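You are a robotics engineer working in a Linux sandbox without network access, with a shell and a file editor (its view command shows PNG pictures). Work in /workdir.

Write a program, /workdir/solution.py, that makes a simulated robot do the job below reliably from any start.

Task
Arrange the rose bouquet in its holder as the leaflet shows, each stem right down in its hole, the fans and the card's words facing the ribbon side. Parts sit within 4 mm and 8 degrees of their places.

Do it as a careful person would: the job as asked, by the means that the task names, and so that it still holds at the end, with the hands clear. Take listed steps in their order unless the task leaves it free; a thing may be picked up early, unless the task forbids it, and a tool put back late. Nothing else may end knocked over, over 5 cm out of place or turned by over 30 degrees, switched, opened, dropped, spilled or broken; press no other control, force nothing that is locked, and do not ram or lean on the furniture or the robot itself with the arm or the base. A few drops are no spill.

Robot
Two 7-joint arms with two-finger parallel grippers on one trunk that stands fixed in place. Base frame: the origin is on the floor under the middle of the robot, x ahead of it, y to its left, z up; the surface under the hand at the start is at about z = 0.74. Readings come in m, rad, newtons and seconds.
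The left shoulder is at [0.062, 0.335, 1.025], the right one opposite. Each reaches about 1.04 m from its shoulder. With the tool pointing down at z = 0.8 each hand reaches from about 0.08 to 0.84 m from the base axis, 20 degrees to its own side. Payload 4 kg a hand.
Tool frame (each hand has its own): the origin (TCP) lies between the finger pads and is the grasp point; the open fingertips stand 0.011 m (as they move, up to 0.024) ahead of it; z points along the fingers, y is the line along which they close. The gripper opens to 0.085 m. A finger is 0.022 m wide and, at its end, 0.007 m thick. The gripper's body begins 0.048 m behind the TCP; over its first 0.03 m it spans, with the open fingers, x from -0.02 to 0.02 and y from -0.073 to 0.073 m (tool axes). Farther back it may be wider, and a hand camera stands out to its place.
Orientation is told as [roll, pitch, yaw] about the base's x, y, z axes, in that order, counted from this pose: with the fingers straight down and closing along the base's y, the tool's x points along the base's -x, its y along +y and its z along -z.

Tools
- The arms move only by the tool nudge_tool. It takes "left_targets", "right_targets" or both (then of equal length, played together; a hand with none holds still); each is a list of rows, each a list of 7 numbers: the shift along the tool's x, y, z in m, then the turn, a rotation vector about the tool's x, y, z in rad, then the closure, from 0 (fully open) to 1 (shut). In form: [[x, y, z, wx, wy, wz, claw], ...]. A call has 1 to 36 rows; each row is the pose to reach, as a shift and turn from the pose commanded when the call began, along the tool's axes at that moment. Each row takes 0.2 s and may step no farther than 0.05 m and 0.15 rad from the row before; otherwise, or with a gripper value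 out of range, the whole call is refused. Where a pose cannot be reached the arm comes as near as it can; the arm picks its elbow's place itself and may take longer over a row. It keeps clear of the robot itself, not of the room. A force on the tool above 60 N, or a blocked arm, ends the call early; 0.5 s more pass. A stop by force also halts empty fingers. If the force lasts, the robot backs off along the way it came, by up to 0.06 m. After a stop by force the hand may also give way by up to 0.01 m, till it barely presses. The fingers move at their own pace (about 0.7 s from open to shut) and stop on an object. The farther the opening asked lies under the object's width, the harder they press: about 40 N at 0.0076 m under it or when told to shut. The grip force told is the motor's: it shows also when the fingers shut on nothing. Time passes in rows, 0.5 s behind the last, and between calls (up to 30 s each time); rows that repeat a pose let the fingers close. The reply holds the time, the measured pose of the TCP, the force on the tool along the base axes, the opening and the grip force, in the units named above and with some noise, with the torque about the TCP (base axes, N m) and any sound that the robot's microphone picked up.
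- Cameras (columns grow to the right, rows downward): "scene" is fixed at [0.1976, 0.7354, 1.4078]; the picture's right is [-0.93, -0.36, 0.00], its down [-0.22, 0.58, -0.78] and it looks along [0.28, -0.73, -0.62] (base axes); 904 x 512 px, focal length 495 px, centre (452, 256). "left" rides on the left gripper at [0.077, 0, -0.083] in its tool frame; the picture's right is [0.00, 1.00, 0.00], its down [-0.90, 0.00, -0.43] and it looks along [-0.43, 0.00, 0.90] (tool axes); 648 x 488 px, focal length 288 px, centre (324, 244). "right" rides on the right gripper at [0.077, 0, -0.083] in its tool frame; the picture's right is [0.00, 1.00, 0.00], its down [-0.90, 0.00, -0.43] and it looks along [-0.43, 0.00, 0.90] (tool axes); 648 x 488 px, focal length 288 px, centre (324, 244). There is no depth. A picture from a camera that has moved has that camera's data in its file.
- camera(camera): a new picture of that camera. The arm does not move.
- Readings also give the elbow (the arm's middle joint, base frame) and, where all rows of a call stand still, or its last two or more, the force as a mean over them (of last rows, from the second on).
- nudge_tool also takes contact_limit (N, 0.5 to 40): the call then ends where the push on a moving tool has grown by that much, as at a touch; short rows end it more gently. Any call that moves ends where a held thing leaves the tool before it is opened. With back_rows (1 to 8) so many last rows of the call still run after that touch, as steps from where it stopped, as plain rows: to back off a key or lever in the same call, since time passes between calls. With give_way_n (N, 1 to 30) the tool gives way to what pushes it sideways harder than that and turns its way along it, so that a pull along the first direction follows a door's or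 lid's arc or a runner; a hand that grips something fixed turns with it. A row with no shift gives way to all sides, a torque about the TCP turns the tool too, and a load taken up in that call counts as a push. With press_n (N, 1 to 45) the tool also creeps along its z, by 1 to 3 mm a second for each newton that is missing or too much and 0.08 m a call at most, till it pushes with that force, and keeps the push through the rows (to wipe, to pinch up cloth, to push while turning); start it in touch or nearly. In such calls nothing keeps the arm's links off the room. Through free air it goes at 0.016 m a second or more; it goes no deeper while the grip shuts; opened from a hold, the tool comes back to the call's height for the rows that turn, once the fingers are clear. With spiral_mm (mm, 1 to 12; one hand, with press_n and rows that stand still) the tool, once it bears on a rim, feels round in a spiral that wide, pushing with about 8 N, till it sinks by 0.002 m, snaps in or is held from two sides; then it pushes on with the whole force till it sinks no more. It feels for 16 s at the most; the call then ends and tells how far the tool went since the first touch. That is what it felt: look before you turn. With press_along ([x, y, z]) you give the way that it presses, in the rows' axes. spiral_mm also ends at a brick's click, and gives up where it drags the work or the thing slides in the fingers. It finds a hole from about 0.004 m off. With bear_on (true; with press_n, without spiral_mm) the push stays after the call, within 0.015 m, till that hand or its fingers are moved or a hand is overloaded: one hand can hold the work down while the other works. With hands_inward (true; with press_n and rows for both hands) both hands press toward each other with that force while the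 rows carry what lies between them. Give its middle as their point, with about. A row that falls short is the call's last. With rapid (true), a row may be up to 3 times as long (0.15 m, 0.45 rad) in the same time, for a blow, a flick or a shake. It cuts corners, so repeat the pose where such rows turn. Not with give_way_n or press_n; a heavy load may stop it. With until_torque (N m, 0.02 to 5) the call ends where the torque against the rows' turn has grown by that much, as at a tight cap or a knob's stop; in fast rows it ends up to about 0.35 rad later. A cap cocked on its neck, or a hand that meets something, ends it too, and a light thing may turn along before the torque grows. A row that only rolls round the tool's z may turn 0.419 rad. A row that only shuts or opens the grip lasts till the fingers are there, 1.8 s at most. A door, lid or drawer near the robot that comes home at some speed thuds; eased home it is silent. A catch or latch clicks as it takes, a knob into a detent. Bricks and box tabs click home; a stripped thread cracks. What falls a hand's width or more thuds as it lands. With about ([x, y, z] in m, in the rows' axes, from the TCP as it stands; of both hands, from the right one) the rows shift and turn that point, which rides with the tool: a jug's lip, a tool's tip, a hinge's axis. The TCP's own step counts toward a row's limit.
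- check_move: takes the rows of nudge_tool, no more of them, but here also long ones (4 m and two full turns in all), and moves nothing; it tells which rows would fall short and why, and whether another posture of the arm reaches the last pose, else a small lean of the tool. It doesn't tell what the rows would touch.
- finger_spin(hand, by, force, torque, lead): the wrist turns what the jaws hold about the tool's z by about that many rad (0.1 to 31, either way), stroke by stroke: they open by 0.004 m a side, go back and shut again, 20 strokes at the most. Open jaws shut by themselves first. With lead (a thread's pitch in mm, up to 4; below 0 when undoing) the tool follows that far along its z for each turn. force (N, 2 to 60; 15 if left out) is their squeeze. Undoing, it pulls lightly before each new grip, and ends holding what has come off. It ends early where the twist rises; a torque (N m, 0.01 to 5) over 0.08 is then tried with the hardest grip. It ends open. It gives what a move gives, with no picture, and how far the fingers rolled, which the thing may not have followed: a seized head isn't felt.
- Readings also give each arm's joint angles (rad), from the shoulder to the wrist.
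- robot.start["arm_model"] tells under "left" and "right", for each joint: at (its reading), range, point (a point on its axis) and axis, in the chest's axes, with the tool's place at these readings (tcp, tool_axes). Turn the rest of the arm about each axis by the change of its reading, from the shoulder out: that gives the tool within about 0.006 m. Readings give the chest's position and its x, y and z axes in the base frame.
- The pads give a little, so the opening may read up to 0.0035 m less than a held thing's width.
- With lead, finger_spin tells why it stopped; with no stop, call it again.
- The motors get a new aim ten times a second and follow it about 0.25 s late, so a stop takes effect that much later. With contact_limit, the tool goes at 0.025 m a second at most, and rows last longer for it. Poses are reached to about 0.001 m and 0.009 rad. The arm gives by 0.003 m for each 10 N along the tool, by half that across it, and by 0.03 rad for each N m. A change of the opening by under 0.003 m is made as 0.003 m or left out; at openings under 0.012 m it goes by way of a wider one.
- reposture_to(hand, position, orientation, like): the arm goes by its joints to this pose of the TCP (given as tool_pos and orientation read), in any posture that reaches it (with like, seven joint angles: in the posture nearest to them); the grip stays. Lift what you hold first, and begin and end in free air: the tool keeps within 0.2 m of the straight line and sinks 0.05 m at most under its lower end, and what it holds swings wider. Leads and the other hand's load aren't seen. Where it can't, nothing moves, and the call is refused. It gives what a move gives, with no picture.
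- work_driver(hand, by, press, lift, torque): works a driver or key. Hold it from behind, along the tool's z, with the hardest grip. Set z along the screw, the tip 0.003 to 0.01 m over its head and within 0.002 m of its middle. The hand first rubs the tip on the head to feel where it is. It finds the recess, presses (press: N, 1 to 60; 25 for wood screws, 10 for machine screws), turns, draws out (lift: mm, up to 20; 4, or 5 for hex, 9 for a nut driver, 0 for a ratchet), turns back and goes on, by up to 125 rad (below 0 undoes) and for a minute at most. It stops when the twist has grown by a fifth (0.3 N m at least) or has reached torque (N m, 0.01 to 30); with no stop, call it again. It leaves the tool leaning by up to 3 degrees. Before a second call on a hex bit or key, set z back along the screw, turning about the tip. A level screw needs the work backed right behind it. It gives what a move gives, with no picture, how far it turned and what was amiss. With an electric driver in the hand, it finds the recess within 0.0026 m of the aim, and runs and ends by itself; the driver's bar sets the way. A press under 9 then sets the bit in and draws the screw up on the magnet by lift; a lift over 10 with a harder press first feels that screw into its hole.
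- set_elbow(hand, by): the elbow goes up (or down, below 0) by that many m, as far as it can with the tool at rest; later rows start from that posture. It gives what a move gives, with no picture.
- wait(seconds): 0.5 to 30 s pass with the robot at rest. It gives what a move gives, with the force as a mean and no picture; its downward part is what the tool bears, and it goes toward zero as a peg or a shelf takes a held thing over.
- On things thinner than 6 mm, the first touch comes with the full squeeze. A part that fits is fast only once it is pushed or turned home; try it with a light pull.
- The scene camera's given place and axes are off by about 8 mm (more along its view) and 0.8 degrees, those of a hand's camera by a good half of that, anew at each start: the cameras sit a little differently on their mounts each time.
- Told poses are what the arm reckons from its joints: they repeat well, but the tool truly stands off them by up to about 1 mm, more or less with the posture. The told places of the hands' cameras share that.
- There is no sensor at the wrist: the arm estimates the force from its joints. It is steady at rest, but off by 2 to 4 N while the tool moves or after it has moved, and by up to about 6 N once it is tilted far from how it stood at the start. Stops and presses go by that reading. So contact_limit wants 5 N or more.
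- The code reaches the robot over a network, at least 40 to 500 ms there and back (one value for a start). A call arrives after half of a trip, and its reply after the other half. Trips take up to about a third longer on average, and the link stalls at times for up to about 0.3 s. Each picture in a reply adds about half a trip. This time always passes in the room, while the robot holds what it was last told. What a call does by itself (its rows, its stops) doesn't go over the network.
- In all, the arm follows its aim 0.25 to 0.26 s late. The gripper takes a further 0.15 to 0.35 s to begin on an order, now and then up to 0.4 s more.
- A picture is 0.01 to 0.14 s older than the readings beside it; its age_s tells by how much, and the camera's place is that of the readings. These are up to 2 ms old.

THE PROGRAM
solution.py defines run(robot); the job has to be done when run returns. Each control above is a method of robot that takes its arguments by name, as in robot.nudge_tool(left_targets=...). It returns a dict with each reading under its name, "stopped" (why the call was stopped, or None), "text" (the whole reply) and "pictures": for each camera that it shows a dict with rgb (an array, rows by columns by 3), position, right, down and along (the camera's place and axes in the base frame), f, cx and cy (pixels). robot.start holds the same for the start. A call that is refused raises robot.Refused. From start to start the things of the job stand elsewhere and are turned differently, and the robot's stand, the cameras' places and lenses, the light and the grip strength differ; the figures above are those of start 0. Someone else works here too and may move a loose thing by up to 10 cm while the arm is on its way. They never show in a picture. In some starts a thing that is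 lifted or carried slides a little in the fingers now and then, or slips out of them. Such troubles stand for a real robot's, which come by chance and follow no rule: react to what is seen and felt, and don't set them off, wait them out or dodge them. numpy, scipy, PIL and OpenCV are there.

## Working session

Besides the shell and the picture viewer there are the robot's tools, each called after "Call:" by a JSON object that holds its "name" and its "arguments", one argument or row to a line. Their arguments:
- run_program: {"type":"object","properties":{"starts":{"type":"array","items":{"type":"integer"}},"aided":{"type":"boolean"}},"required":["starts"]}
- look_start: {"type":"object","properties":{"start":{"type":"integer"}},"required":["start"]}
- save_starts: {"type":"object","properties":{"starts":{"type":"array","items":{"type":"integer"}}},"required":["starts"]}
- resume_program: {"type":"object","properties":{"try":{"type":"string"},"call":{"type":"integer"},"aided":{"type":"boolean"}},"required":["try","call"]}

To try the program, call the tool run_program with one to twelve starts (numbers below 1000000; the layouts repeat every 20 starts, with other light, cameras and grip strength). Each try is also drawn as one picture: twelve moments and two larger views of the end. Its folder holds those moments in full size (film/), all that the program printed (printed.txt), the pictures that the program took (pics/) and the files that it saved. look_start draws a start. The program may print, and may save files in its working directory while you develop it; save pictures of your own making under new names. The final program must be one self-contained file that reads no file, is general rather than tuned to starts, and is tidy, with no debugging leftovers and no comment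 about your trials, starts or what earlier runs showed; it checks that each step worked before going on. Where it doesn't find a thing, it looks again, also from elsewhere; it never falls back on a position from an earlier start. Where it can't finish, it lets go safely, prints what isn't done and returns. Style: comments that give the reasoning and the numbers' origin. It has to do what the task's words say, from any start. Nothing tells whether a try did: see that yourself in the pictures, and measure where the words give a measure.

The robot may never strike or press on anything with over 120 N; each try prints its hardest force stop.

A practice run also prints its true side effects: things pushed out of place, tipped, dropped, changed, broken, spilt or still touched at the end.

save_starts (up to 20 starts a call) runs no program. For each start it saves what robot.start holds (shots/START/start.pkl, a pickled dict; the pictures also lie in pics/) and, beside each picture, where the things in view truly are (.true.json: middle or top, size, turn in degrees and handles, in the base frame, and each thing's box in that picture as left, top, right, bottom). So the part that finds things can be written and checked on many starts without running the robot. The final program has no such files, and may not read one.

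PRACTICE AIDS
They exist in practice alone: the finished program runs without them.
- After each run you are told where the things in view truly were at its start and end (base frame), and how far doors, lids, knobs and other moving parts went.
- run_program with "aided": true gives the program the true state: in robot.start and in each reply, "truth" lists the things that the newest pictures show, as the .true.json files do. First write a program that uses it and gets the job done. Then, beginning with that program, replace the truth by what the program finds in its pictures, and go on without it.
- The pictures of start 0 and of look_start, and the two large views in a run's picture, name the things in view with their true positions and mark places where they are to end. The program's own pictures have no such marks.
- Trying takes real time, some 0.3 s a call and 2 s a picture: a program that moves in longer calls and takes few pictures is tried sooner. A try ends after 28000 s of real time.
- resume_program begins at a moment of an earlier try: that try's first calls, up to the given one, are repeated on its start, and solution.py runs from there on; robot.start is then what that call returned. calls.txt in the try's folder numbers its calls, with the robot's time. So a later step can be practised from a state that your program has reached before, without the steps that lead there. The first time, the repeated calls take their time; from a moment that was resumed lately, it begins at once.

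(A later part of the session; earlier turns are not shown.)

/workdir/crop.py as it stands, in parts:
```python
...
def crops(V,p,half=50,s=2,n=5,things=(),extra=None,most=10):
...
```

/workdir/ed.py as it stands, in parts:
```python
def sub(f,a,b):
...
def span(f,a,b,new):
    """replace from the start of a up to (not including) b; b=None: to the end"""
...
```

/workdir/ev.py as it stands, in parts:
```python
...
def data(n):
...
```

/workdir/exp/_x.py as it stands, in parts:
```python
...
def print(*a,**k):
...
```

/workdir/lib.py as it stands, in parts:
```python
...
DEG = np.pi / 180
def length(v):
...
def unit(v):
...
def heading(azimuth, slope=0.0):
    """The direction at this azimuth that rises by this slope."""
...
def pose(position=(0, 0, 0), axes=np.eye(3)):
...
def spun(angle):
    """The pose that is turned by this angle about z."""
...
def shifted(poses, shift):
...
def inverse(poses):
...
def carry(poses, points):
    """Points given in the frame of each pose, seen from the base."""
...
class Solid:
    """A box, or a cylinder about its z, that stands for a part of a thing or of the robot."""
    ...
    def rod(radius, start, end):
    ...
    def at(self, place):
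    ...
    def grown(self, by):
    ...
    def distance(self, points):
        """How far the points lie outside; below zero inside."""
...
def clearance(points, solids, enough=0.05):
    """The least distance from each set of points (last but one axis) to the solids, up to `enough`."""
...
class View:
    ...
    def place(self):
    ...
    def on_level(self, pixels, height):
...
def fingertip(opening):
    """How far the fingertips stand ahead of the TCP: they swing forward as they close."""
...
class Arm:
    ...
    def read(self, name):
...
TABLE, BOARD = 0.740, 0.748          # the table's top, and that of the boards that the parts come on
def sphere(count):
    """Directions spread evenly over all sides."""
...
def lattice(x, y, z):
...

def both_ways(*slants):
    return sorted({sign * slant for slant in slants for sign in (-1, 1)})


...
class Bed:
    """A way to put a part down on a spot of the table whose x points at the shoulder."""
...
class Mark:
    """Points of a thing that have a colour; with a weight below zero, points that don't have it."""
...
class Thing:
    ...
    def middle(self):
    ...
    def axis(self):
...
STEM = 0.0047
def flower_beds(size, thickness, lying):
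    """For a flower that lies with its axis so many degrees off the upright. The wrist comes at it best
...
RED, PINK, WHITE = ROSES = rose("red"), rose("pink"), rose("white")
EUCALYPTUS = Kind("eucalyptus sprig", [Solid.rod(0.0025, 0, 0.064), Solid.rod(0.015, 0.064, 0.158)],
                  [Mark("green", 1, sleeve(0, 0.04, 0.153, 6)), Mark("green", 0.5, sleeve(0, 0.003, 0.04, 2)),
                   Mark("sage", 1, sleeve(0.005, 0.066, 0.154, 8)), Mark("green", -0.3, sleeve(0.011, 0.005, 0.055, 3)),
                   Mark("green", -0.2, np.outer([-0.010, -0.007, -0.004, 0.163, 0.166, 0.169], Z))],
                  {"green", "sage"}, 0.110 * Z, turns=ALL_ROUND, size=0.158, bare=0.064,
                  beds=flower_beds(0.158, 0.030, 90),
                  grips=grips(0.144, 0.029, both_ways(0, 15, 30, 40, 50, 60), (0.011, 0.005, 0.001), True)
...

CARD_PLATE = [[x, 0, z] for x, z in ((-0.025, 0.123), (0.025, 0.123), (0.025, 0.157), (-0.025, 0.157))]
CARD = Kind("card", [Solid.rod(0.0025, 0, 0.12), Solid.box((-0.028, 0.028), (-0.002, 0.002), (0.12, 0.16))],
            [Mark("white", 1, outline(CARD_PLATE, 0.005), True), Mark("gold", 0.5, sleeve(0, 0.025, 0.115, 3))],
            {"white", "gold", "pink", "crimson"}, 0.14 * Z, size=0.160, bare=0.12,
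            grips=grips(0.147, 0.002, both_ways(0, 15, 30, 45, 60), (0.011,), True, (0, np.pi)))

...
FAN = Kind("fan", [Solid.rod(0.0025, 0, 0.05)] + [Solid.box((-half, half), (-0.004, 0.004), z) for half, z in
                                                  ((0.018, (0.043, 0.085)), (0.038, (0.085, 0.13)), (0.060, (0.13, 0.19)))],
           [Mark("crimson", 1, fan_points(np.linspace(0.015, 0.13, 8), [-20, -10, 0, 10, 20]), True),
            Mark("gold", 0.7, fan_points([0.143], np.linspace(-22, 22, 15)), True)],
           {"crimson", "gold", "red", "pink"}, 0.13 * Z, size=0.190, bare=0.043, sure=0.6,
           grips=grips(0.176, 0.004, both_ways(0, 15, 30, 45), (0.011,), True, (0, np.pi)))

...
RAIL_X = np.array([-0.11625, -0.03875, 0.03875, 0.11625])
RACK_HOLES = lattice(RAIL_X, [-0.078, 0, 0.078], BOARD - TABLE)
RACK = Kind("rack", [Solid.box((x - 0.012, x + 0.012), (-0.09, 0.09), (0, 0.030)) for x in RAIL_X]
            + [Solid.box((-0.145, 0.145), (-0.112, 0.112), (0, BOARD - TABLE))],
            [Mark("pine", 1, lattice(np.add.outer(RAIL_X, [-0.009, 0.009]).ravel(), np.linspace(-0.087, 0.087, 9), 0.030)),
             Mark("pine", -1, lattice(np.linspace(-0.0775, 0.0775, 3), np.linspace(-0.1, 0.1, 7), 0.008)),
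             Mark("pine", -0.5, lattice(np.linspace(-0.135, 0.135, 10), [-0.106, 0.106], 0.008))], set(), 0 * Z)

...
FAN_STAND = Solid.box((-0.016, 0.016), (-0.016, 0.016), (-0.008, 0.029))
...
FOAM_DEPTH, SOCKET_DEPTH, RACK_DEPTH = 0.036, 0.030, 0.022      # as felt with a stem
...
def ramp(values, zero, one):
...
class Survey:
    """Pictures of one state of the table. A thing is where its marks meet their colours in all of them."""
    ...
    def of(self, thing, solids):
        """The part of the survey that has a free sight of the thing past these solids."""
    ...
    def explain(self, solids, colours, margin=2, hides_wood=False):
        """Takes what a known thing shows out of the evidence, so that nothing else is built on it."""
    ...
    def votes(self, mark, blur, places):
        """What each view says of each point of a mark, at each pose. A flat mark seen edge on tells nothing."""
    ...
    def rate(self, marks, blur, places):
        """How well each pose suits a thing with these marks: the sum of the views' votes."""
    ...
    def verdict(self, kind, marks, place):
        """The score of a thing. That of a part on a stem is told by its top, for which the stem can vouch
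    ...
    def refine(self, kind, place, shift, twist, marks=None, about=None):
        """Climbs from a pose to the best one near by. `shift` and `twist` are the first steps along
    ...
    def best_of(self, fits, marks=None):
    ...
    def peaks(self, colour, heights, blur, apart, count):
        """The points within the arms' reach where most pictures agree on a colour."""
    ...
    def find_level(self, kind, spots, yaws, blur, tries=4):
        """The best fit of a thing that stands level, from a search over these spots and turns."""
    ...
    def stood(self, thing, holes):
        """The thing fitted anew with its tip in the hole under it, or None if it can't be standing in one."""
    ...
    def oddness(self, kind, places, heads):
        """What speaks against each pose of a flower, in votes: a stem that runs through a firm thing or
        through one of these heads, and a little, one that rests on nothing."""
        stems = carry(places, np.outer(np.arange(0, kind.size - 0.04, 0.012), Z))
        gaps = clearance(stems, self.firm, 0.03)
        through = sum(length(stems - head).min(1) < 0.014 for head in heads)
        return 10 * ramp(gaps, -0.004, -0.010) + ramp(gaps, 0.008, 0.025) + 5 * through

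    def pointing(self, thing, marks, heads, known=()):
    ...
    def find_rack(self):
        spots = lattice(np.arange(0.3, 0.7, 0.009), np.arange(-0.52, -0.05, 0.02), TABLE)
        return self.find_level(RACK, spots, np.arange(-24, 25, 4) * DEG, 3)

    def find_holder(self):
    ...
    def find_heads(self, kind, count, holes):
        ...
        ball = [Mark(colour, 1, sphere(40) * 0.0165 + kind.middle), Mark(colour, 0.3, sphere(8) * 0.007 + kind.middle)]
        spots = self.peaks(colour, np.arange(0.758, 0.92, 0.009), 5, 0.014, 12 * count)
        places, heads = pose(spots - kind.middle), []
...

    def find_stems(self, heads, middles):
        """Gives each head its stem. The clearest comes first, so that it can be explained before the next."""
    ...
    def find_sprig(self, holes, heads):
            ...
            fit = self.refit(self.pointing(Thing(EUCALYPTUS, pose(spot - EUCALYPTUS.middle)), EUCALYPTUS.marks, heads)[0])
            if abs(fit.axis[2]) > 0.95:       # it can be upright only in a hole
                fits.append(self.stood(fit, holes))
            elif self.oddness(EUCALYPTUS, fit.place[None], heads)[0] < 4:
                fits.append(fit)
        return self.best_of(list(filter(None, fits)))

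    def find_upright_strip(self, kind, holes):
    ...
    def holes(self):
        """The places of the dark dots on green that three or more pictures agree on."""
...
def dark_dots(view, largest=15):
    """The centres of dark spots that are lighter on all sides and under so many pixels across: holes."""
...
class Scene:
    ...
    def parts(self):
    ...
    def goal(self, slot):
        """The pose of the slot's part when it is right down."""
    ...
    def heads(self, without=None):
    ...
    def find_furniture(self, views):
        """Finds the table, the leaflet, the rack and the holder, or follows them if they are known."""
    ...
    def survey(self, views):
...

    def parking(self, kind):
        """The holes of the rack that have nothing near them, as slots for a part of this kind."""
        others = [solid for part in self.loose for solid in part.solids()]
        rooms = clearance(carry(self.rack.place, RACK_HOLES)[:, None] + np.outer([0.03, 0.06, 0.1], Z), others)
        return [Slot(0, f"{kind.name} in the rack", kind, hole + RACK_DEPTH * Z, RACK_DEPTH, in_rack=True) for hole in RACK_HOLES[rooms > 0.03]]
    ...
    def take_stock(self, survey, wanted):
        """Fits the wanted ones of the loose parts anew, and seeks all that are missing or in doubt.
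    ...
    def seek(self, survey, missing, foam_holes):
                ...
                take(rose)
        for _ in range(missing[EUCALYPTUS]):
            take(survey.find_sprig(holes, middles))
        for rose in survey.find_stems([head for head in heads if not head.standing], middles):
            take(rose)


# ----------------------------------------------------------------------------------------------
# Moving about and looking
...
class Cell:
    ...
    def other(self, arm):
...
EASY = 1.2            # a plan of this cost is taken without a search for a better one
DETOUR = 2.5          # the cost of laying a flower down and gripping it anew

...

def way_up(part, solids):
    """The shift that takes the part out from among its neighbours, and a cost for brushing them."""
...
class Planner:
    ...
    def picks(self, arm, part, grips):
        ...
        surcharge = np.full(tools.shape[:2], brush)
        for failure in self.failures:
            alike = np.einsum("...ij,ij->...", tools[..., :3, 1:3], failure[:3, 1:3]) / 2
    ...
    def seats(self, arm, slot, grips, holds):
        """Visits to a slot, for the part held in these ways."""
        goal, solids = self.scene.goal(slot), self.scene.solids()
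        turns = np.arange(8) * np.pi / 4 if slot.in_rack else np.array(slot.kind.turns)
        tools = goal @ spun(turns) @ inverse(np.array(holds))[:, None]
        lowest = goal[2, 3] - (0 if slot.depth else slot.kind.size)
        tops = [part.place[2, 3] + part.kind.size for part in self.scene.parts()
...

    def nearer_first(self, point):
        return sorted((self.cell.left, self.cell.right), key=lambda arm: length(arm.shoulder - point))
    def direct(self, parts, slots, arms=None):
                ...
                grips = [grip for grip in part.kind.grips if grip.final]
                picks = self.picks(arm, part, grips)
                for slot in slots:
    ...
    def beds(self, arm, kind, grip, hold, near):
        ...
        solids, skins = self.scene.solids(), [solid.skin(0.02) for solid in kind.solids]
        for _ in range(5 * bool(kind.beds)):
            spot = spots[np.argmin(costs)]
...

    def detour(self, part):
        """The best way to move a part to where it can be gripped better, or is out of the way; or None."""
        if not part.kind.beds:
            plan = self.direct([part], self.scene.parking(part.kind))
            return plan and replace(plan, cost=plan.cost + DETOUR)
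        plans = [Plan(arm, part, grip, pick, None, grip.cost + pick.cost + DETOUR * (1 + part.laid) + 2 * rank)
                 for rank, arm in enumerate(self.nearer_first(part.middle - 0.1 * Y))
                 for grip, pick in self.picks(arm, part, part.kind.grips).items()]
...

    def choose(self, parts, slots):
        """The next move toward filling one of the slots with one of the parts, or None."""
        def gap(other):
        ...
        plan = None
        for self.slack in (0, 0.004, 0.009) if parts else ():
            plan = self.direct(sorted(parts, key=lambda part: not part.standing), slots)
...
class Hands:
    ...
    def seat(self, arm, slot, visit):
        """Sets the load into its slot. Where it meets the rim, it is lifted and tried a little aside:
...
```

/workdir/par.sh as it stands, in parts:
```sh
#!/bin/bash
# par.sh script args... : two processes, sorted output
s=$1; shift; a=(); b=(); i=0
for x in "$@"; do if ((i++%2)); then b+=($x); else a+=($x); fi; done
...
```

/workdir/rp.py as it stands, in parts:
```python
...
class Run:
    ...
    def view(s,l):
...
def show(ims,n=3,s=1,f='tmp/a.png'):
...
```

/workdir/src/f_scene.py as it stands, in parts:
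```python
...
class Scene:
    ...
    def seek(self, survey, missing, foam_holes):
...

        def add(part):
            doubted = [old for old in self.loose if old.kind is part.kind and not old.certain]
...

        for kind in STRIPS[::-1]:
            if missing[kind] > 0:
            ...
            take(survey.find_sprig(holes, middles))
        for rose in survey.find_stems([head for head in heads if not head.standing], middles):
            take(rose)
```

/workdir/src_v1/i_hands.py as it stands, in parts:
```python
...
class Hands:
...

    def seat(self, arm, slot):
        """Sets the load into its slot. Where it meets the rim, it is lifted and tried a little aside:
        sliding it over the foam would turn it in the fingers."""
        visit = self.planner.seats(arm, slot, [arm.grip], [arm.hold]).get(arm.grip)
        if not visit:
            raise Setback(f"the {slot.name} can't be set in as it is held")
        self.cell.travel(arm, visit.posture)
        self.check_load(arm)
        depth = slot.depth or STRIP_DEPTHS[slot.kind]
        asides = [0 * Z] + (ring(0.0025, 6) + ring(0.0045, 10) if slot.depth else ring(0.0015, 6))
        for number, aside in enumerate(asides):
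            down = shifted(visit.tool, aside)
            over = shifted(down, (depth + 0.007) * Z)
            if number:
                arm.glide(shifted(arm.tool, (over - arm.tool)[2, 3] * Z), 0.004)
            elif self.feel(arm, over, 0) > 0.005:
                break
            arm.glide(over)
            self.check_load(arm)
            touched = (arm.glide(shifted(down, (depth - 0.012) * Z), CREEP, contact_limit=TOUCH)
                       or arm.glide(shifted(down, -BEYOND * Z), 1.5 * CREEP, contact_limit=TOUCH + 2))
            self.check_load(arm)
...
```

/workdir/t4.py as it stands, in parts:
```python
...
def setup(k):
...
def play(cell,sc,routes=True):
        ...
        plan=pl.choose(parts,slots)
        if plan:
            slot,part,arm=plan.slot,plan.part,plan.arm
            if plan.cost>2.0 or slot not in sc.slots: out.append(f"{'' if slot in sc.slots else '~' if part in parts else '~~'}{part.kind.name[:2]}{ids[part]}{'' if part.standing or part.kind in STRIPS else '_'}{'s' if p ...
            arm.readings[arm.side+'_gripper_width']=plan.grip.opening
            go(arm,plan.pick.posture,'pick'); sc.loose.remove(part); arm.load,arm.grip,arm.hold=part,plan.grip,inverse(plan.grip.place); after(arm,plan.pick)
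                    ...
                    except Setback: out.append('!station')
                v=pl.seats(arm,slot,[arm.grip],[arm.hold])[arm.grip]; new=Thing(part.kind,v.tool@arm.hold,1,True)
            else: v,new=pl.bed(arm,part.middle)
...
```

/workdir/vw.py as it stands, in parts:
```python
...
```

View /workdir/tmp/a.png

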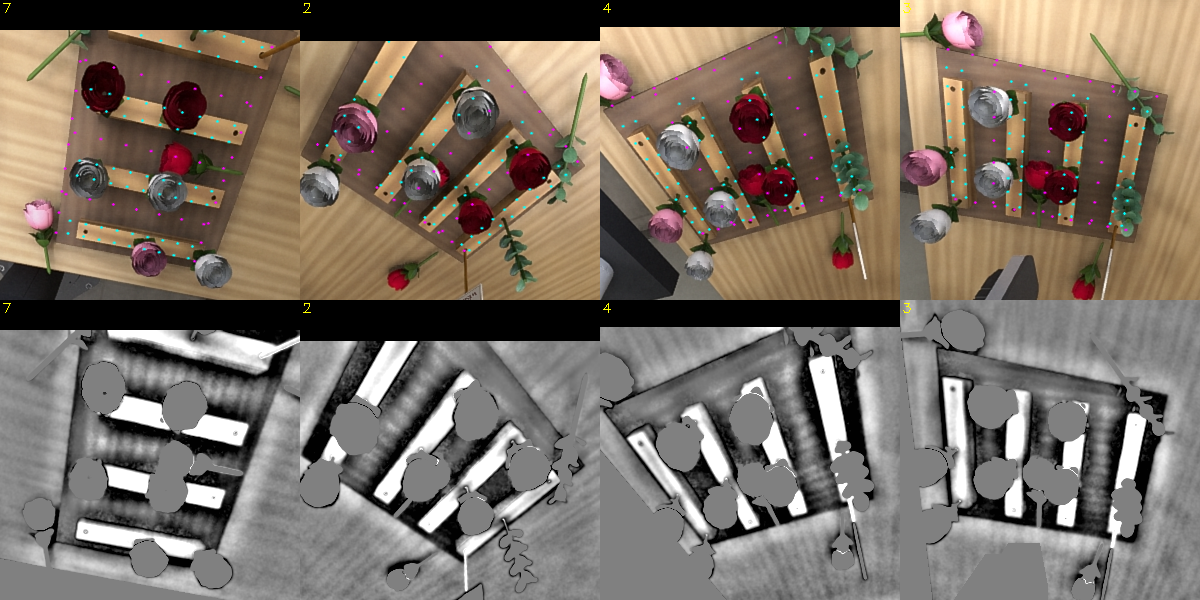

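```bash
cd /workdir && python3 - <<'EOF'
from ed import *
sub('d','''Mark("pine", -0.5, lattice(np.linspace(-0.135, 0.135, 10), [-0.106, 0.106], 0.008))]''','''Mark("pine", 0.3, lattice(RAIL_X, [-0.086, 0.086], 0.030)), Mark("pine", -0.3, lattice(RAIL_X, [-0.098, 0.098], 0.030))]''')
sub('e','''        return self.find_level(RACK, spots, np.arange(-24, 25, 4) * DEG, 3)
''','''        rack = self.find_level(RACK, spots, np.arange(-24, 25, 4) * DEG, 3)
        return replace(rack, place=self.by_empty_holes(rack.place))

    def by_empty_holes(self, rack):
        """The rack's pose, shifted so that its holes meet the dark dots on the level of its rails."""
        spots = np.vstack([view.on_level(dark_dots(view), BOARD + RACK_DEPTH) for view in self.views])
        offsets = ((carry(inverse(rack), spots)[:, None] - RACK_HOLES) * [1, 1, 0]).reshape(-1, 3)
        offsets = offsets[(np.abs(offsets) < [0.006, 0.02, 1]).all(1)]
        alike = max(length(offsets[:, None] - offsets) < 0.002, key=sum, default=[])
        return rack @ pose(offsets[alike].mean(0)) if sum(alike) >= 3 else rack
''')
EOF
python3 - <<'EOF'
from crop import *
f=Survey.by_empty_holes
def g(s,r): o=f(s,r); print(((inverse(r)@o)[:2,3]*1e3).round(1),end=' '); return o
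Survey.by_empty_holes=g
for n in '25 10 12 14 17 18 19 23 019_start40 019_start44'.split():
    V,T=data(n); sc=Scene(); sc.find_furniture(V); H=carry(sc.rack.place,RACK_HOLES); print(n,round(sc.rack.score,2),(np.median([min(t['centre']-H,key=length)[:2] for t in T if 'rose' in t['name'] and t['tilt']<6],0)*1e3).round())
Survey.by_empty_holes=f
for n,kind,p in (('019_start40',WHITE,[0.491,-0.09,0.754]),('17',RED,[0.517,-0.233,0.762])):
    V,T=data(n); sc=Scene(); sc.find_furniture(V)
    f=Survey.find_heads
    def g(self,k,count,holes):
        if k is kind:
            col=k.marks[0].colour; ball = [Mark(col, 1, sphere(40) * 0.0165 + k.middle), Mark(col, 0.3, sphere(8) * 0.007 + k.middle)]
            spots = self.peaks(col, np.arange(0.758, 0.92, 0.009), 5, 0.014, 12*count); d=length(spots-p); print(len(spots),np.flatnonzero(d<0.02),d.min())
            r=f(self,k,count,holes); print(self.rate(ball,2,pose(spots-k.middle)).round(1)); return r
        return f(self,k,count,holes)
    Survey.find_heads=g; sc.take_stock(sc.survey(V),[]); Survey.find_heads=f
EOF
```

```text
[-0.9  0.9] 25 0.79 [3. 1.]
[1.9 0. ] 10 0.81 [-0.  0.]
[-1.1  0.4] 12 0.78 [2. 0.]
[-0.2 -0.4] 14 0.84 [3. 0.]
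[-0.5  1.5] 17 0.81 [ 1. -2.]
[-2.1 -2.3] 18 0.83 [1. 2.]
[ 0.1 -0.2] 19 0.79 [ 2. -2.]
[-0.9 -1. ] 23 0.85 [ 2. -1.]
[-0.2 -1.6] 019_start40 0.82 [2. 1.]
[-1.1 -3.1] 019_start44 0.85 [4. 1.]
36 [] 0.20512922756155405
[-0.4 -0.2 -0.6 -0.5 -0.4 -0.5 -0.6 -0.4 -0.4 -0.6 -0.5 -0.8 -0.8 -0.7 -0.7 -1.1 -0.9 -0.6 -1.1 -0.9 -0.8 -1.  -1.  -1.  -0.9 -0.9 -0.9 -1.2 -1.1 -1.2 -1.1 -1.2 -0.7
 -1.  -0.7 -1. ]
48 [] 0.07988116173416564
[-0.2 -0.3 -0.7 -0.1 -0.7 -0.2 -0.5 -0.3 -0.3 -0.9 -0.8 -0.8 -0.8 -0.9 -0.5 -0.5 -0.4 -0.3 -0.2 -0.7 -0.7 -0.6 -0.3 -0.8 -0.8 -0.7 -0.4 -0.6 -1.1 -0.8 -0.5 -1.  -0.5
 -1.2 -0.7 -0.5 -1.  -0.4 -0.8 -0.8 -0.3 -1.2 -1.1 -1.2 -0.9 -1.1 -1.1 -1. ]
```

```bash
cd /workdir && python3 - <<'EOF'
from ed import *
span('e','''        spots = self.peaks(colour, np.arange(0.758, 0.92, 0.009), 5, 0.014, 12 * count)''','''    def find_stems''','''        heads = []
        for _ in range(count):
            places = pose(self.peaks(colour, np.arange(0.758, 0.92, 0.009), 5, 0.014, 10) - kind.middle)
            best = places[np.argsort(self.rate(ball, 2, places))[-3:]] if len(places) else []
            head = self.best_of([self.refine(kind, place, 0.004, 0, ball) for place in best], ball)
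            if not head or head.score < kind.sure / 2:
                break
            heads.append(self.stood(head, holes) or head)
            # Where the light is strong, a pink head looks white.
            self.explain([Solid.rod(0.0195, 0.078, 0.110).at(head.place)], {colour, "white"}, 0)
        return heads

''')
EOF
./par.sh ev.py $(seq 10 29) 019_start{31,33,34,40,41,44} 020_start{51,53,54,62,64,71} | grep  '\*\*\|MISS'
```

```text
17 **euc92:38/35/0.91@[,0.74,-0.08,,0.77] red180:2/-0/0.47 20
19 hol0:2/0/0.39 tal0:7/0/0.94 med0:7/0/0.89 low0:7/0/0.90 **euc87:16/4/0.84@[,0.75,-0.11,,0.74] red101:6/-1/0.86 pin84:6/-1/0.73 whi89:5/1/0.90 19
20  MISSING ['white rose'][[0.491, -0.09, 0.794]] 23
```

```bash
cd /workdir && python3 - <<'EOF'
from crop import *
for n,kind,p in (('20',WHITE,[0.491,-0.09,0.754]),('019_start40',WHITE,[0.491,-0.09,0.754])):
    V,T=data(n); sc=Scene(); sc.find_furniture(V)
    b=Survey.best_of; fs=Survey.find_stems
    def bb(self,fits,marks=None):
        if marks and fits and fits[0].kind is kind: print('  ',[desc(h)[7:] for h in fits])
        return b(self,fits,marks)
    def gs(self,*a):
        for r in fs(self,*a):
            if r.kind is kind: print('stem',desc(r),[self.votes(m,0.3,r.place[None]).mean((1,2))[:10].round(1) for m in r.kind.marks[:2]])
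            yield r
    Survey.best_of=bb; Survey.find_stems=gs; sc.take_stock(sc.survey(V),[]); Survey.best_of=b; Survey.find_stems=fs
EOF
python3 vw.py 17@0.72,-0.12,0.77 19@0.74,-0.11,0.76
```

```text
   ['[ 0.43  -0.28   0.846] t0 s0.85', '[ 0.43  -0.28   0.846] t0 s0.85', '[ 0.353 -0.358  0.844] t0 s0.91']
   ['[ 0.43  -0.28   0.846] t0 s0.85', '[ 0.43  -0.28   0.846] t0 s0.85', '[ 0.43  -0.28   0.846] t0 s0.84']
   ['[ 0.495 -0.088  0.755] t0 s0.16', '[ 0.496 -0.089  0.755] t0 s0.16', '[ 0.496 -0.088  0.755] t0 s0.16']
   ['[ 0.429 -0.279  0.845] t0 s0.87', '[ 0.429 -0.279  0.845] t0 s0.87', '[ 0.352 -0.356  0.843] t0 s0.93']
   ['[ 0.429 -0.279  0.845] t0 s0.87', '[ 0.429 -0.279  0.845] t0 s0.87', '[ 0.429 -0.279  0.845] t0 s0.87']
   ['[ 0.49  -0.087  0.755] t0 s0.44', '[ 0.49  -0.087  0.755] t0 s0.44', '[ 0.49  -0.087  0.755] t0 s0.44']
stem white @[ 0.492 -0.089  0.752] t179 s0.63 [array([0.4, 0. , 0.3, 0. , 0. , 0.2, 0.2, 0. , 0.2, 0.2], dtype=float32), array([0.4, 0. , 0.9, 1. , 1. , 0.2, 1. , 0.9, 0.3, 0. ], dtype=float32)]
17 [('euc', [0.706, -0.087, 0.755], 92), ('euc', [0.711, -0.153, 0.769], 75)] [('eucaly@[ 0.711 -0.12   0.755] t93 s0.95', array([ 0.695, -0.012,  0.76 ])), ('eucaly@[ 0.736 -0.083  0.774] t127 s0.91', array([ 0.652, -0.111,  0.839]))]
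19 [('euc', [0.73, -0.146, 0.755], 87)] [('eucaly@[ 0.745 -0.107  0.745] t91 s0.84', array([ 0.722, -0.215,  0.746]))]
```

View /workdir/tmp/a.png

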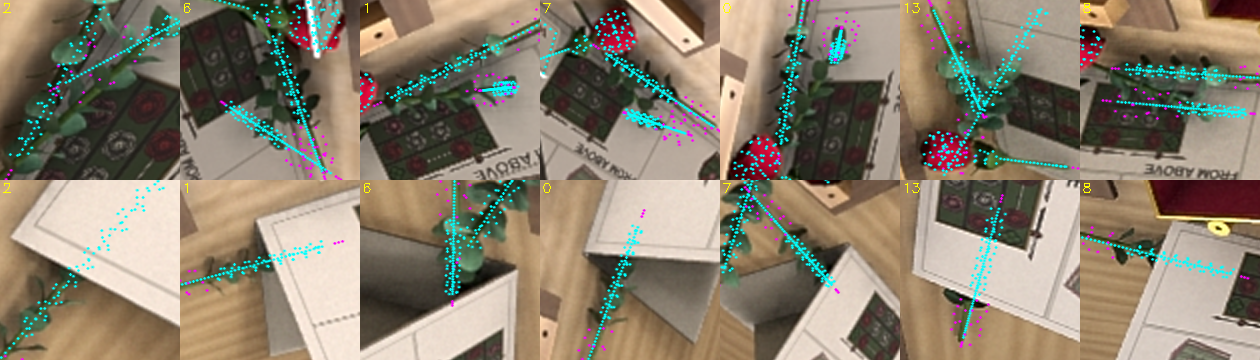

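```bash
cd /workdir && python3 - <<'EOF'
from ed import *
sub('e','''        through one of these heads, and a little, one that rests on nothing."""
        stems = carry(places, np.outer(np.arange(0, kind.size - 0.04, 0.012), Z))
        gaps = clearance(stems, self.firm, 0.03)
        through = sum(length(stems - head).min(1) < 0.014 for head in heads)
        return 10 * ramp(gaps, -0.004, -0.010) + ramp(gaps, 0.008, 0.025) + 5 * through
''','''        through one of these heads, and less, one whose lower half rests on nothing."""
        stems = carry(places, np.outer(np.linspace(0, kind.size - 0.035, 9), Z))
        through = sum(length(stems - head).min(1) < 0.014 for head in heads)
        return (10 * ramp(clearance(stems, self.firm, 0), -0.004, -0.010) + 5 * through
                + len(self.views) / 12 * ramp(clearance(stems[:, :6], self.firm, 0.03), 0.012, 0.028))
''')
sub('e',"head.score < kind.sure / 2:","head.score < 0.1:")
sub('e',"        return self.best_of(list(filter(None, fits)))\n","""        fits = [fit for fit in fits if fit and fit.score > 0]
        return max(fits, default=None, key=lambda fit: self.rate(EUCALYPTUS.marks, 1, fit.place[None]) * fit.score
                   - (not fit.standing) * self.oddness(EUCALYPTUS, fit.place[None], heads))
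""")
sub('e','''            if abs(fit.axis[2]) > 0.95:       # it can be upright only in a hole
                fits.append(self.stood(fit, holes))
            elif self.oddness(EUCALYPTUS, fit.place[None], heads)[0] < 4:
                fits.append(fit)
''','''            fits.append(self.stood(fit, holes) if abs(fit.axis[2]) > 0.95 else fit)       # it can be upright only in a hole
''')
span('f','''        def add(part):''','''        for kind in STRIPS[::-1]:''','''        def take(part, faint=False):
            """Lists a find in place of the nearest doubted part of its kind. A faint one is listed as in doubt."""
            own = part and survey.of(part, [])
            if not part or len(own.views) < 2:
                return False
            part.score = own.verdict(part.kind, part.kind.marks, part.place)
            old = min((old for old in self.loose if old.kind is part.kind and not old.certain),
                      key=lambda old: length(old.middle - part.middle), default=None)
            if part.certain or faint and not old and part.score > part.kind.sure / 2:
                self.loose = [other for other in self.loose if other is not old] + [replace(part, laid=old.laid if old else 0)]
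                missing[part.kind] -= 1
                survey.explain(part.solids(), part.kind.colours, 2 if part.standing or part.kind in (CARD, FAN) else 0)
                survey.firm += part.solids() if part.kind in STRIPS else []
                if part.kind is FAN and part.standing:
                    self.stands.append(FAN_STAND.at(part.place))
            return part.certain

''' ) if False else None
s=open('src/f_scene.py').read()
i=s.index('        def add(part):'); k=s.index('        for kind in STRIPS[::-1]:',i)
s=s[:i]+'''        def take(part, faint=False):
            """Lists a find in place of the nearest doubted part of its kind. A faint one is listed as in doubt."""
            own = part and survey.of(part, [])
            if not part or len(own.views) < 2:
                return False
            part.score = own.verdict(part.kind, part.kind.marks, part.place)
            old = min((old for old in self.loose if old.kind is part.kind and not old.certain),
                      key=lambda old: length(old.middle - part.middle), default=None)
            if part.certain or faint and not old and part.score > part.kind.sure / 2:
                part.laid = old.laid if old else 0
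                self.loose = [other for other in self.loose if other is not old] + [part]
                missing[part.kind] -= 1
                survey.explain(part.solids(), part.kind.colours, 2 if part.standing or part.kind in (CARD, FAN) else 0)
                survey.firm += part.solids() if part.kind in STRIPS else []
                if part.kind is FAN and part.standing:
                    self.stands.append(FAN_STAND.at(part.place))
            return part.certain

'''+s[k:]
s=s.replace("middles):\n            take(rose)","middles):\n            take(rose, faint=True)")
open('src/f_scene.py','w').write(s)
EOF
./par.sh ev.py $(seq 10 29) | grep  '\*\*\|MISS\|whi180\|Err\|line'; python3 t4.py 19 22
```

```text
17 euc92:5/0/0.95 **euc75:97/29/0.90@[,0.74,-0.22,,0.79] **red111:44/-21/0.93@[,0.68,-0.19,,0.77] red180:2/-0/0.47 18
19 hol0:2/0/0.39 tal0:7/0/0.94 med0:7/0/0.89 low0:7/0/0.90 **euc87:16/4/0.84@[,0.75,-0.11,,0.74] red101:6/-1/0.87 pin84:6/-1/0.73 whi89:5/1/0.90 19
20 whi180:2/-1/0.34 23
19 pi15_L60:3.1 ~wh13_sR77:3.2 wh13_R-50:3.3 ~~re14_sR-103:4.6 **wh16[(0,0,13),(0,0,14)] !pick **eu12[(0,0,33),(0,0,30)] 66
22 pi16_R60:2.0 ~~re14_R60:4.9 **wh13[(0,0,12),(0,0,14)] ~re15_sR77:3.5 re15_R50:2.5 ~eu12_R90:3.0 eu12_R60:3.4 ~eu11_sR90:3.1 eu11_R60:3.4 67
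```

```bash
cd /workdir && python3 - <<'EOF'
from ed import *
sub('f','''        for _ in range(missing[EUCALYPTUS]):
            take(survey.find_sprig(holes, middles))
        for rose in survey.find_stems([head for head in heads if not head.standing], middles):
            take(rose, faint=True)
''','''        for rose in survey.find_stems([head for head in heads if not head.standing], middles):
            take(rose, faint=True)
        for _ in range(missing[EUCALYPTUS]):
            take(survey.find_sprig(holes, middles))
''')
EOF
./par.sh ev.py $(seq 10 29) 019_start{31,40} 020_start{51,62,64,71} | grep  '\*\*\|MISS\|Err\|line'; python3 - <<'EOF'
from crop import *
ims=[]
for k,ids in ((19,(16,12)),(22,(13,))):
    cell,sc=setup(k); V,T=data(str(k))
    for i in ids: print(k,desc(sc.loose[i]),sc.loose[i].place[:3,3].round(3))
    for p in [p for p in sc.loose if not p.standing and p.kind in ROSES+(EUCALYPTUS,)]: print('   ',sc.loose.index(p),desc(p),p.place[:3,3].round(3))
    ims+=crops(V,[0.65,-0.15,0.76] if k==19 else [p for p in sc.loose if p.kind is WHITE and not p.standing][0].middle,105,2,3,most=3)
show(ims,3)
EOF
```

```text
17 red180:2/-0/0.46 euc92:5/0/0.95 **euc92:32/24/0.90@[,0.74,-0.08,,0.77] 15
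19 hol0:2/0/0.39 tal0:7/0/0.94 med0:7/0/0.89 low0:7/0/0.90 red101:6/-1/0.87 pin84:6/-1/0.72 whi89:5/1/0.91 **euc87:16/3/0.84@[,0.75,-0.11,,0.74] 16
19 eucaly@[ 0.745 -0.107  0.745] t90 s0.84 [ 0.722 -0.215  0.745]
19 red ro@[ 0.581 -0.133  0.759] t100 s0.87 [ 0.516 -0.199  0.776]
    11 white @[ 0.521 -0.154  0.767] t85 s0.95 [ 0.428 -0.141  0.759]
    12 red ro@[ 0.581 -0.133  0.759] t100 s0.87 [ 0.516 -0.199  0.776]
    13 pink r@[ 0.364 -0.076  0.758] t83 s0.72 [ 0.39  -0.166  0.747]
    14 white @[ 0.442 -0.268  0.766] t90 s0.91 [ 0.429 -0.361  0.766]
    16 eucaly@[ 0.745 -0.107  0.745] t90 s0.84 [ 0.722 -0.215  0.745]
22 red ro@[ 0.573 -0.502  0.758] t82 s0.89 [ 0.481 -0.518  0.745]
    11 white @[ 0.398 -0.175  0.762] t81 s0.78 [ 0.462 -0.242  0.748]
    12 red ro@[ 0.536 -0.164  0.758] t85 s0.89 [ 0.442 -0.164  0.75 ]
    13 red ro@[ 0.573 -0.502  0.758] t82 s0.89 [ 0.481 -0.518  0.745]
    14 pink r@[ 0.318 -0.183  0.761] t98 s0.56 [ 0.323 -0.276  0.773]
    15 eucaly@[ 0.623 -0.274  0.764] t113 s0.93 [ 0.538 -0.329  0.807]
    16 eucaly@[ 0.623 -0.175  0.753] t90 s0.90 [ 0.633 -0.284  0.753]
```

View /workdir/tmp/a.png

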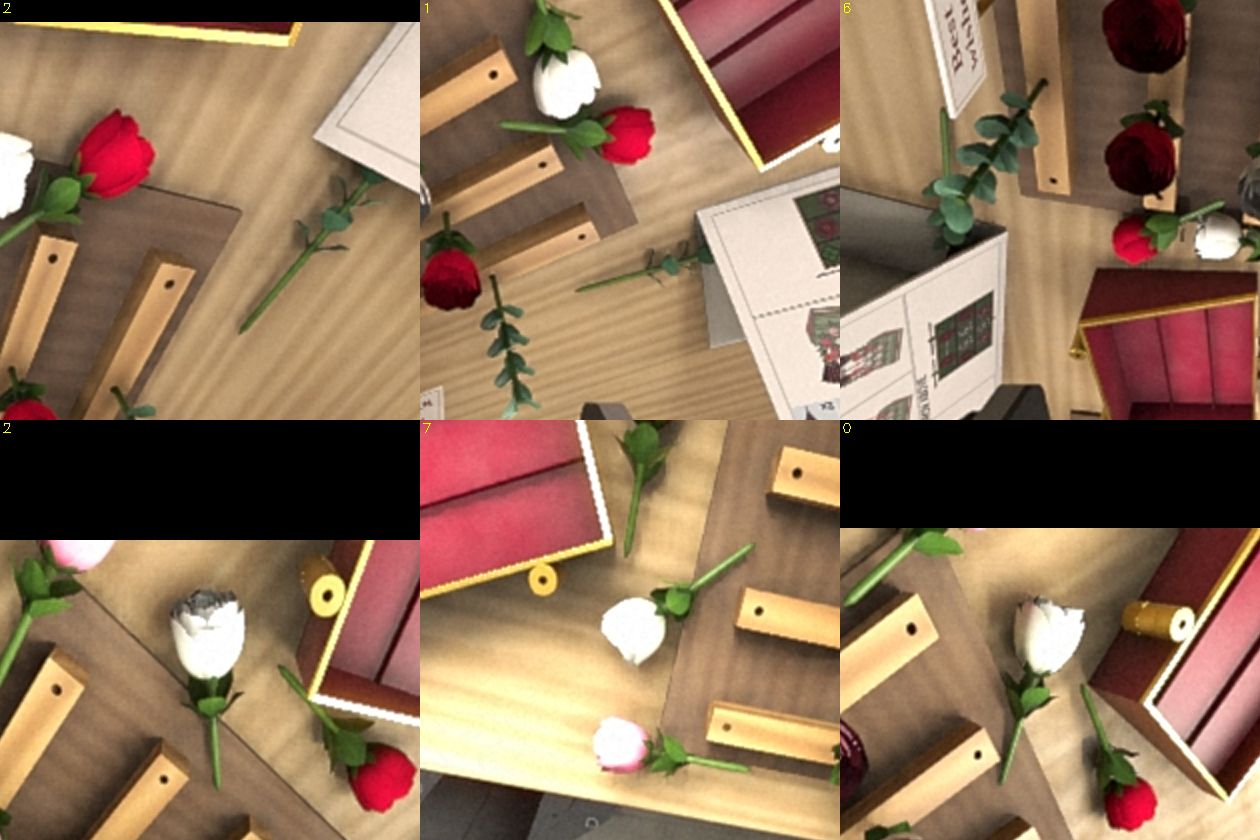

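```bash
cd /workdir
python3 - <<'EOF'
from ed import *
# ---- things
sub('d','''def both_ways(''','''def stick_grips(height):
    """For the card or a fan that lies flat. The hand slants toward its top, and a corner of each pad
    goes down to the table beside the stick, at this height."""
    found = []
    for slant in both_ways(50, 60, 68):
        rise, run = np.sin(abs(slant) * DEG), np.cos(slant * DEG)
        reach = (STEM / 2 - 0.011 * run) / rise
        found += grips(height + reach * run - 0.011 * rise, STEM, [slant], [reach], False, (np.pi / 2, -np.pi / 2))
    return found


def both_ways(''')
span('d','''                  beds=flower_beds(0.158, 0.030, 90),''','''CARD_PLATE =''','''                  beds=flower_beds(0.158, 0.030, 92),
                  # Its round leaves slip out of the pads unless these reach well past its axis.
                  grips=grips(0.136, 0.029, both_ways(0, 15, 30, 40, 50, 60), (0.011,), True)
                  + [grip for height in (0.085, 0.11, 0.13) for grip in grips(height, 0.029, both_ways(65, 90, 115), (0.012, 0.008), False)]
                  + [grip for height in (0.02, 0.038) for grip in grips(height, STEM, both_ways(65, 90, 115), (0.006, 0.003), False, cost=0.3)])

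# The card and the fans can't be laid down flat. As a last resort they are let go with their tips on the table.
ON_TIP = [Bed(spun(aside), spun(aside), 0) for aside in np.arange(4) * np.pi / 2]

''')
sub('d','''grips=grips(0.147, 0.002, both_ways(0, 15, 30, 45, 60), (0.011,), True, (0, np.pi)))''','''beds=ON_TIP,
            grips=grips(0.147, 0.002, both_ways(0, 15, 30, 45, 60), (0.011,), True, (0, np.pi)) + stick_grips(0.05))''')
sub('d','''size=0.160, bare=0.12,
            beds=ON_TIP,''','''size=0.160, bare=0.12, beds=ON_TIP,''')
sub('d','''sure=0.6,
           grips=grips(0.176, 0.004, both_ways(0, 15, 30, 45), (0.011,), True, (0, np.pi)))''','''sure=0.6, beds=ON_TIP,
           grips=grips(0.176, 0.004, both_ways(0, 15, 30, 45), (0.011,), True, (0, np.pi)) + stick_grips(0.039))
SHEETS = CARD, FAN''')
sub('f',"part.kind in (CARD, FAN)","part.kind in SHEETS")
# ---- planner
span('h','def way_up','        for failure in self.failures','''def way_up(part, firm, yielding):
    """The shift that takes the part out from among its neighbours, and a cost for brushing them. From
    under something it is drawn out along its own length."""
    if part.standing or part.kind in STRIPS:
        return 0.07 * Z, 0.0
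    shifts = 0.07 * unit([Z + lean * heading(azimuth) for lean in (0, 0.5, 1) for azimuth in np.arange(8) * np.pi / 4])
    shifts = np.vstack([shifts, np.outer([-0.1, 0.1], unit(part.axis * [1, 1, 0])) + 0.015 * Z])
    skin = np.vstack([solid.skin(0.006) for solid in part.solids()])
    points = skin + shifts[:, None, None] * np.linspace(0.15, 1, 12)[:, None, None]
    firm = [solid.grown(0.004) for solid in firm if solid.distance(skin).min() > -0.004 and solid.skin(1)[:, 2].max() > BOARD + 0.03]
    costs = (100 * (0.003 - clearance(points, yielding, 0.003)).mean(1) - 500 * clearance(points, firm, 0).mean(1)
             + 4 * length(shifts[:, :2]))
    return shifts[np.argmin(costs)], costs.min()


class Planner:
    def __init__(self, cell):
        self.cell, self.scene = cell, cell.scene
        self.failures = []     # tool poses at which a pick came to nothing
        self.slack = 0.0       # by how much the hand may nudge other parts aside

    def obstacles(self, part=None):
        """The solids round a part: the firm ones, and those that yield, since they lie loose or have play in their holes."""
        others = [other for other in self.scene.parts() if other is not part and other.kind not in STRIPS]
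        return self.scene.solids(part, *others), [solid.grown(-self.slack) for other in others for solid in other.solids()]

    def picks(self, arm, part, grips):
        firm, yielding = self.obstacles(part)
        lift, brush = way_up(part, firm, yielding)
        if not part.standing and part.kind not in STRIPS:
            # The fingers may go down until they feel what the part lies on, which may not be known.
            firm = [solid.at(pose(-GROPE * Z)) if solid.skin(1)[:, 2].max() < BOARD + 0.001 else solid for solid in firm]
            lowest = min(solid.skin(0.01)[:, 2].min() for solid in part.solids())
            firm.append(Solid.rod(0.03, [*part.middle[:2], TABLE - 0.01], [*part.middle[:2], lowest - GROPE]))
        solids = firm + yielding
        tools = part.place @ spun(np.array(part.kind.turns)) @ np.array([grip.place for grip in grips])[:, None]
        surcharge = np.full(tools.shape[:2], brush)
''')
sub('h','''DETOUR = 2.5 ''','''GROPE = 0.004         # so much lower than it is seen, the ground under a lying part may be felt for
SLACKS = 0, 0.004, 0.009
DETOUR = 2.5 ''')
span('h','''        goal, solids = self.scene.goal(slot), self.scene.solids()''','''        lowest = goal''','''        goal, solids = self.scene.goal(slot), sum(self.obstacles(), [])
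        turns = np.arange(12) * np.pi / 6 if slot.in_rack else np.array(slot.kind.turns)
        tools = goal @ spun(turns) @ inverse(np.array(holds))[:, None]
        if slot.depth:        # a stem that is held low down is let go before it is home
            fingers = carry(tools, lattice([-0.011, 0.011], 0, fingertip(0)))[..., 2].min(-1, keepdims=True)
            tools = shifted(tools, np.maximum(goal[2, 3] + slot.depth + 0.004 - fingers, 0) * Z)
''')
span('h','    def nearer_first','''                picks = self.picks(arm, part, grips)''','''    def seat(self, arm, slot):
        """The visit to a slot with the load as it is held, or None."""
        for self.slack in SLACKS:
            visit = self.seats(arm, slot, [arm.grip], [arm.hold]).get(arm.grip)
            if visit:
                break
        self.slack = 0.0
        return visit

    def nearer_first(self, point, arms=None):
        return sorted(arms or (self.cell.left, self.cell.right), key=lambda arm: length(arm.shoulder - point))

    def direct(self, parts, slots, arms=None):
        """The best way to take one of the parts straight to one of the slots, or None."""
        best, seats = None, {}
        for part in parts:
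            for arm in self.nearer_first(part.middle, arms):
                if best and best.cost < EASY or not slots:
                    return best
                grips = [grip for grip in part.kind.grips if grip.final or slots[0].in_rack]
''')
sub('h',"for _ in range(5 * bool(kind.beds)):","for _ in range(5):")
sub('h','''    def detour(self, part):''','''    def detour(self, part, arms):''')
sub('h','''        if not part.kind.beds:
            plan = self.direct([part], self.scene.parking(part.kind))
''','''        if part.kind in SHEETS:
            plan = self.direct([part], self.scene.parking(part), arms)
''')
sub('h',"return plan and replace(plan, cost=plan.cost + DETOUR)","return plan and replace(plan, cost=plan.cost + DETOUR * (1 + part.laid))")
sub('h',"self.nearer_first(part.middle - 0.1 * Y))","self.nearer_first(part.middle - 0.1 * Y, arms))")
sub('h',"def choose(self, parts, slots):","def choose(self, parts, slots, arms=None):")
span('h',"        for self.slack in (0, 0.004, 0.009) if parts else ():","            if plan:\n                break\n        self.slack = 0.0\n        return plan",'''        for self.slack in SLACKS if parts else ():
            plan = self.direct(sorted(parts, key=lambda part: not part.standing), slots, arms)
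            if not plan or plan.cost > DETOUR + 1:
                detours = [self.detour(part, arms) for part in parts]
                plan = min(filter(None, [plan] + detours), key=lambda plan: plan.cost, default=None)
            if not plan:
                # None of them can be gripped, so what is nearest to them is taken away.
                others = [other for other in self.scene.loose if other not in parts and other.laid < 2 and gap(other) < 0.08]
                plan = next(filter(None, (self.detour(other, arms) for other in sorted(others, key=gap))), None)
''')
sub('f','''    def parking(self, kind):
        """The holes of the rack that have nothing near them, as slots for a part of this kind."""
        others = [solid for part in self.loose for solid in part.solids()]
''','''    def parking(self, part):
        """The holes of the rack that have nothing near them, as slots for this part."""
        kind, others = part.kind, [solid for other in self.loose for solid in other.solids()]
''')
sub('t4.py',"v=pl.seats(arm,slot,[arm.grip],[arm.hold])[arm.grip]","v=pl.seat(arm,slot)")
EOF
./par.sh t4.py 19 22 17 20
```

```text
17 ~re11_R-90:2.6 ~re13_sR-90:3.3 ~re10_sR77:3.4 ~re14_sR103:4.0 ~eu15_sR-90:3.4 eu15_R-50:2.0 ~eu16_sR115:4.9 86
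19 ~wh11_sR77:3.1 wh11_R-50:3.3 ~~re12_sR-77:4.3 **wh14[(0,0,13),(0,0,14)] ~eu16_sR-90:3.5 !bed eu16_R-50:2.0 52
20 ~re13_R-75:2.6 re13_R-60:2.4 ~wh14_sR120:4.8 ~re11_R-90:4.1 ~re12_sR-103:4.3 ~eu15_sR90:2.9 eu15_R-50:2.0 77
22 ~~re12_R60:4.6 **wh11[(0,0,12),(0,0,14)] ~re13_sR77:3.1 ~eu15_sR90:2.9 ~eu16_sR90:2.9 61
```

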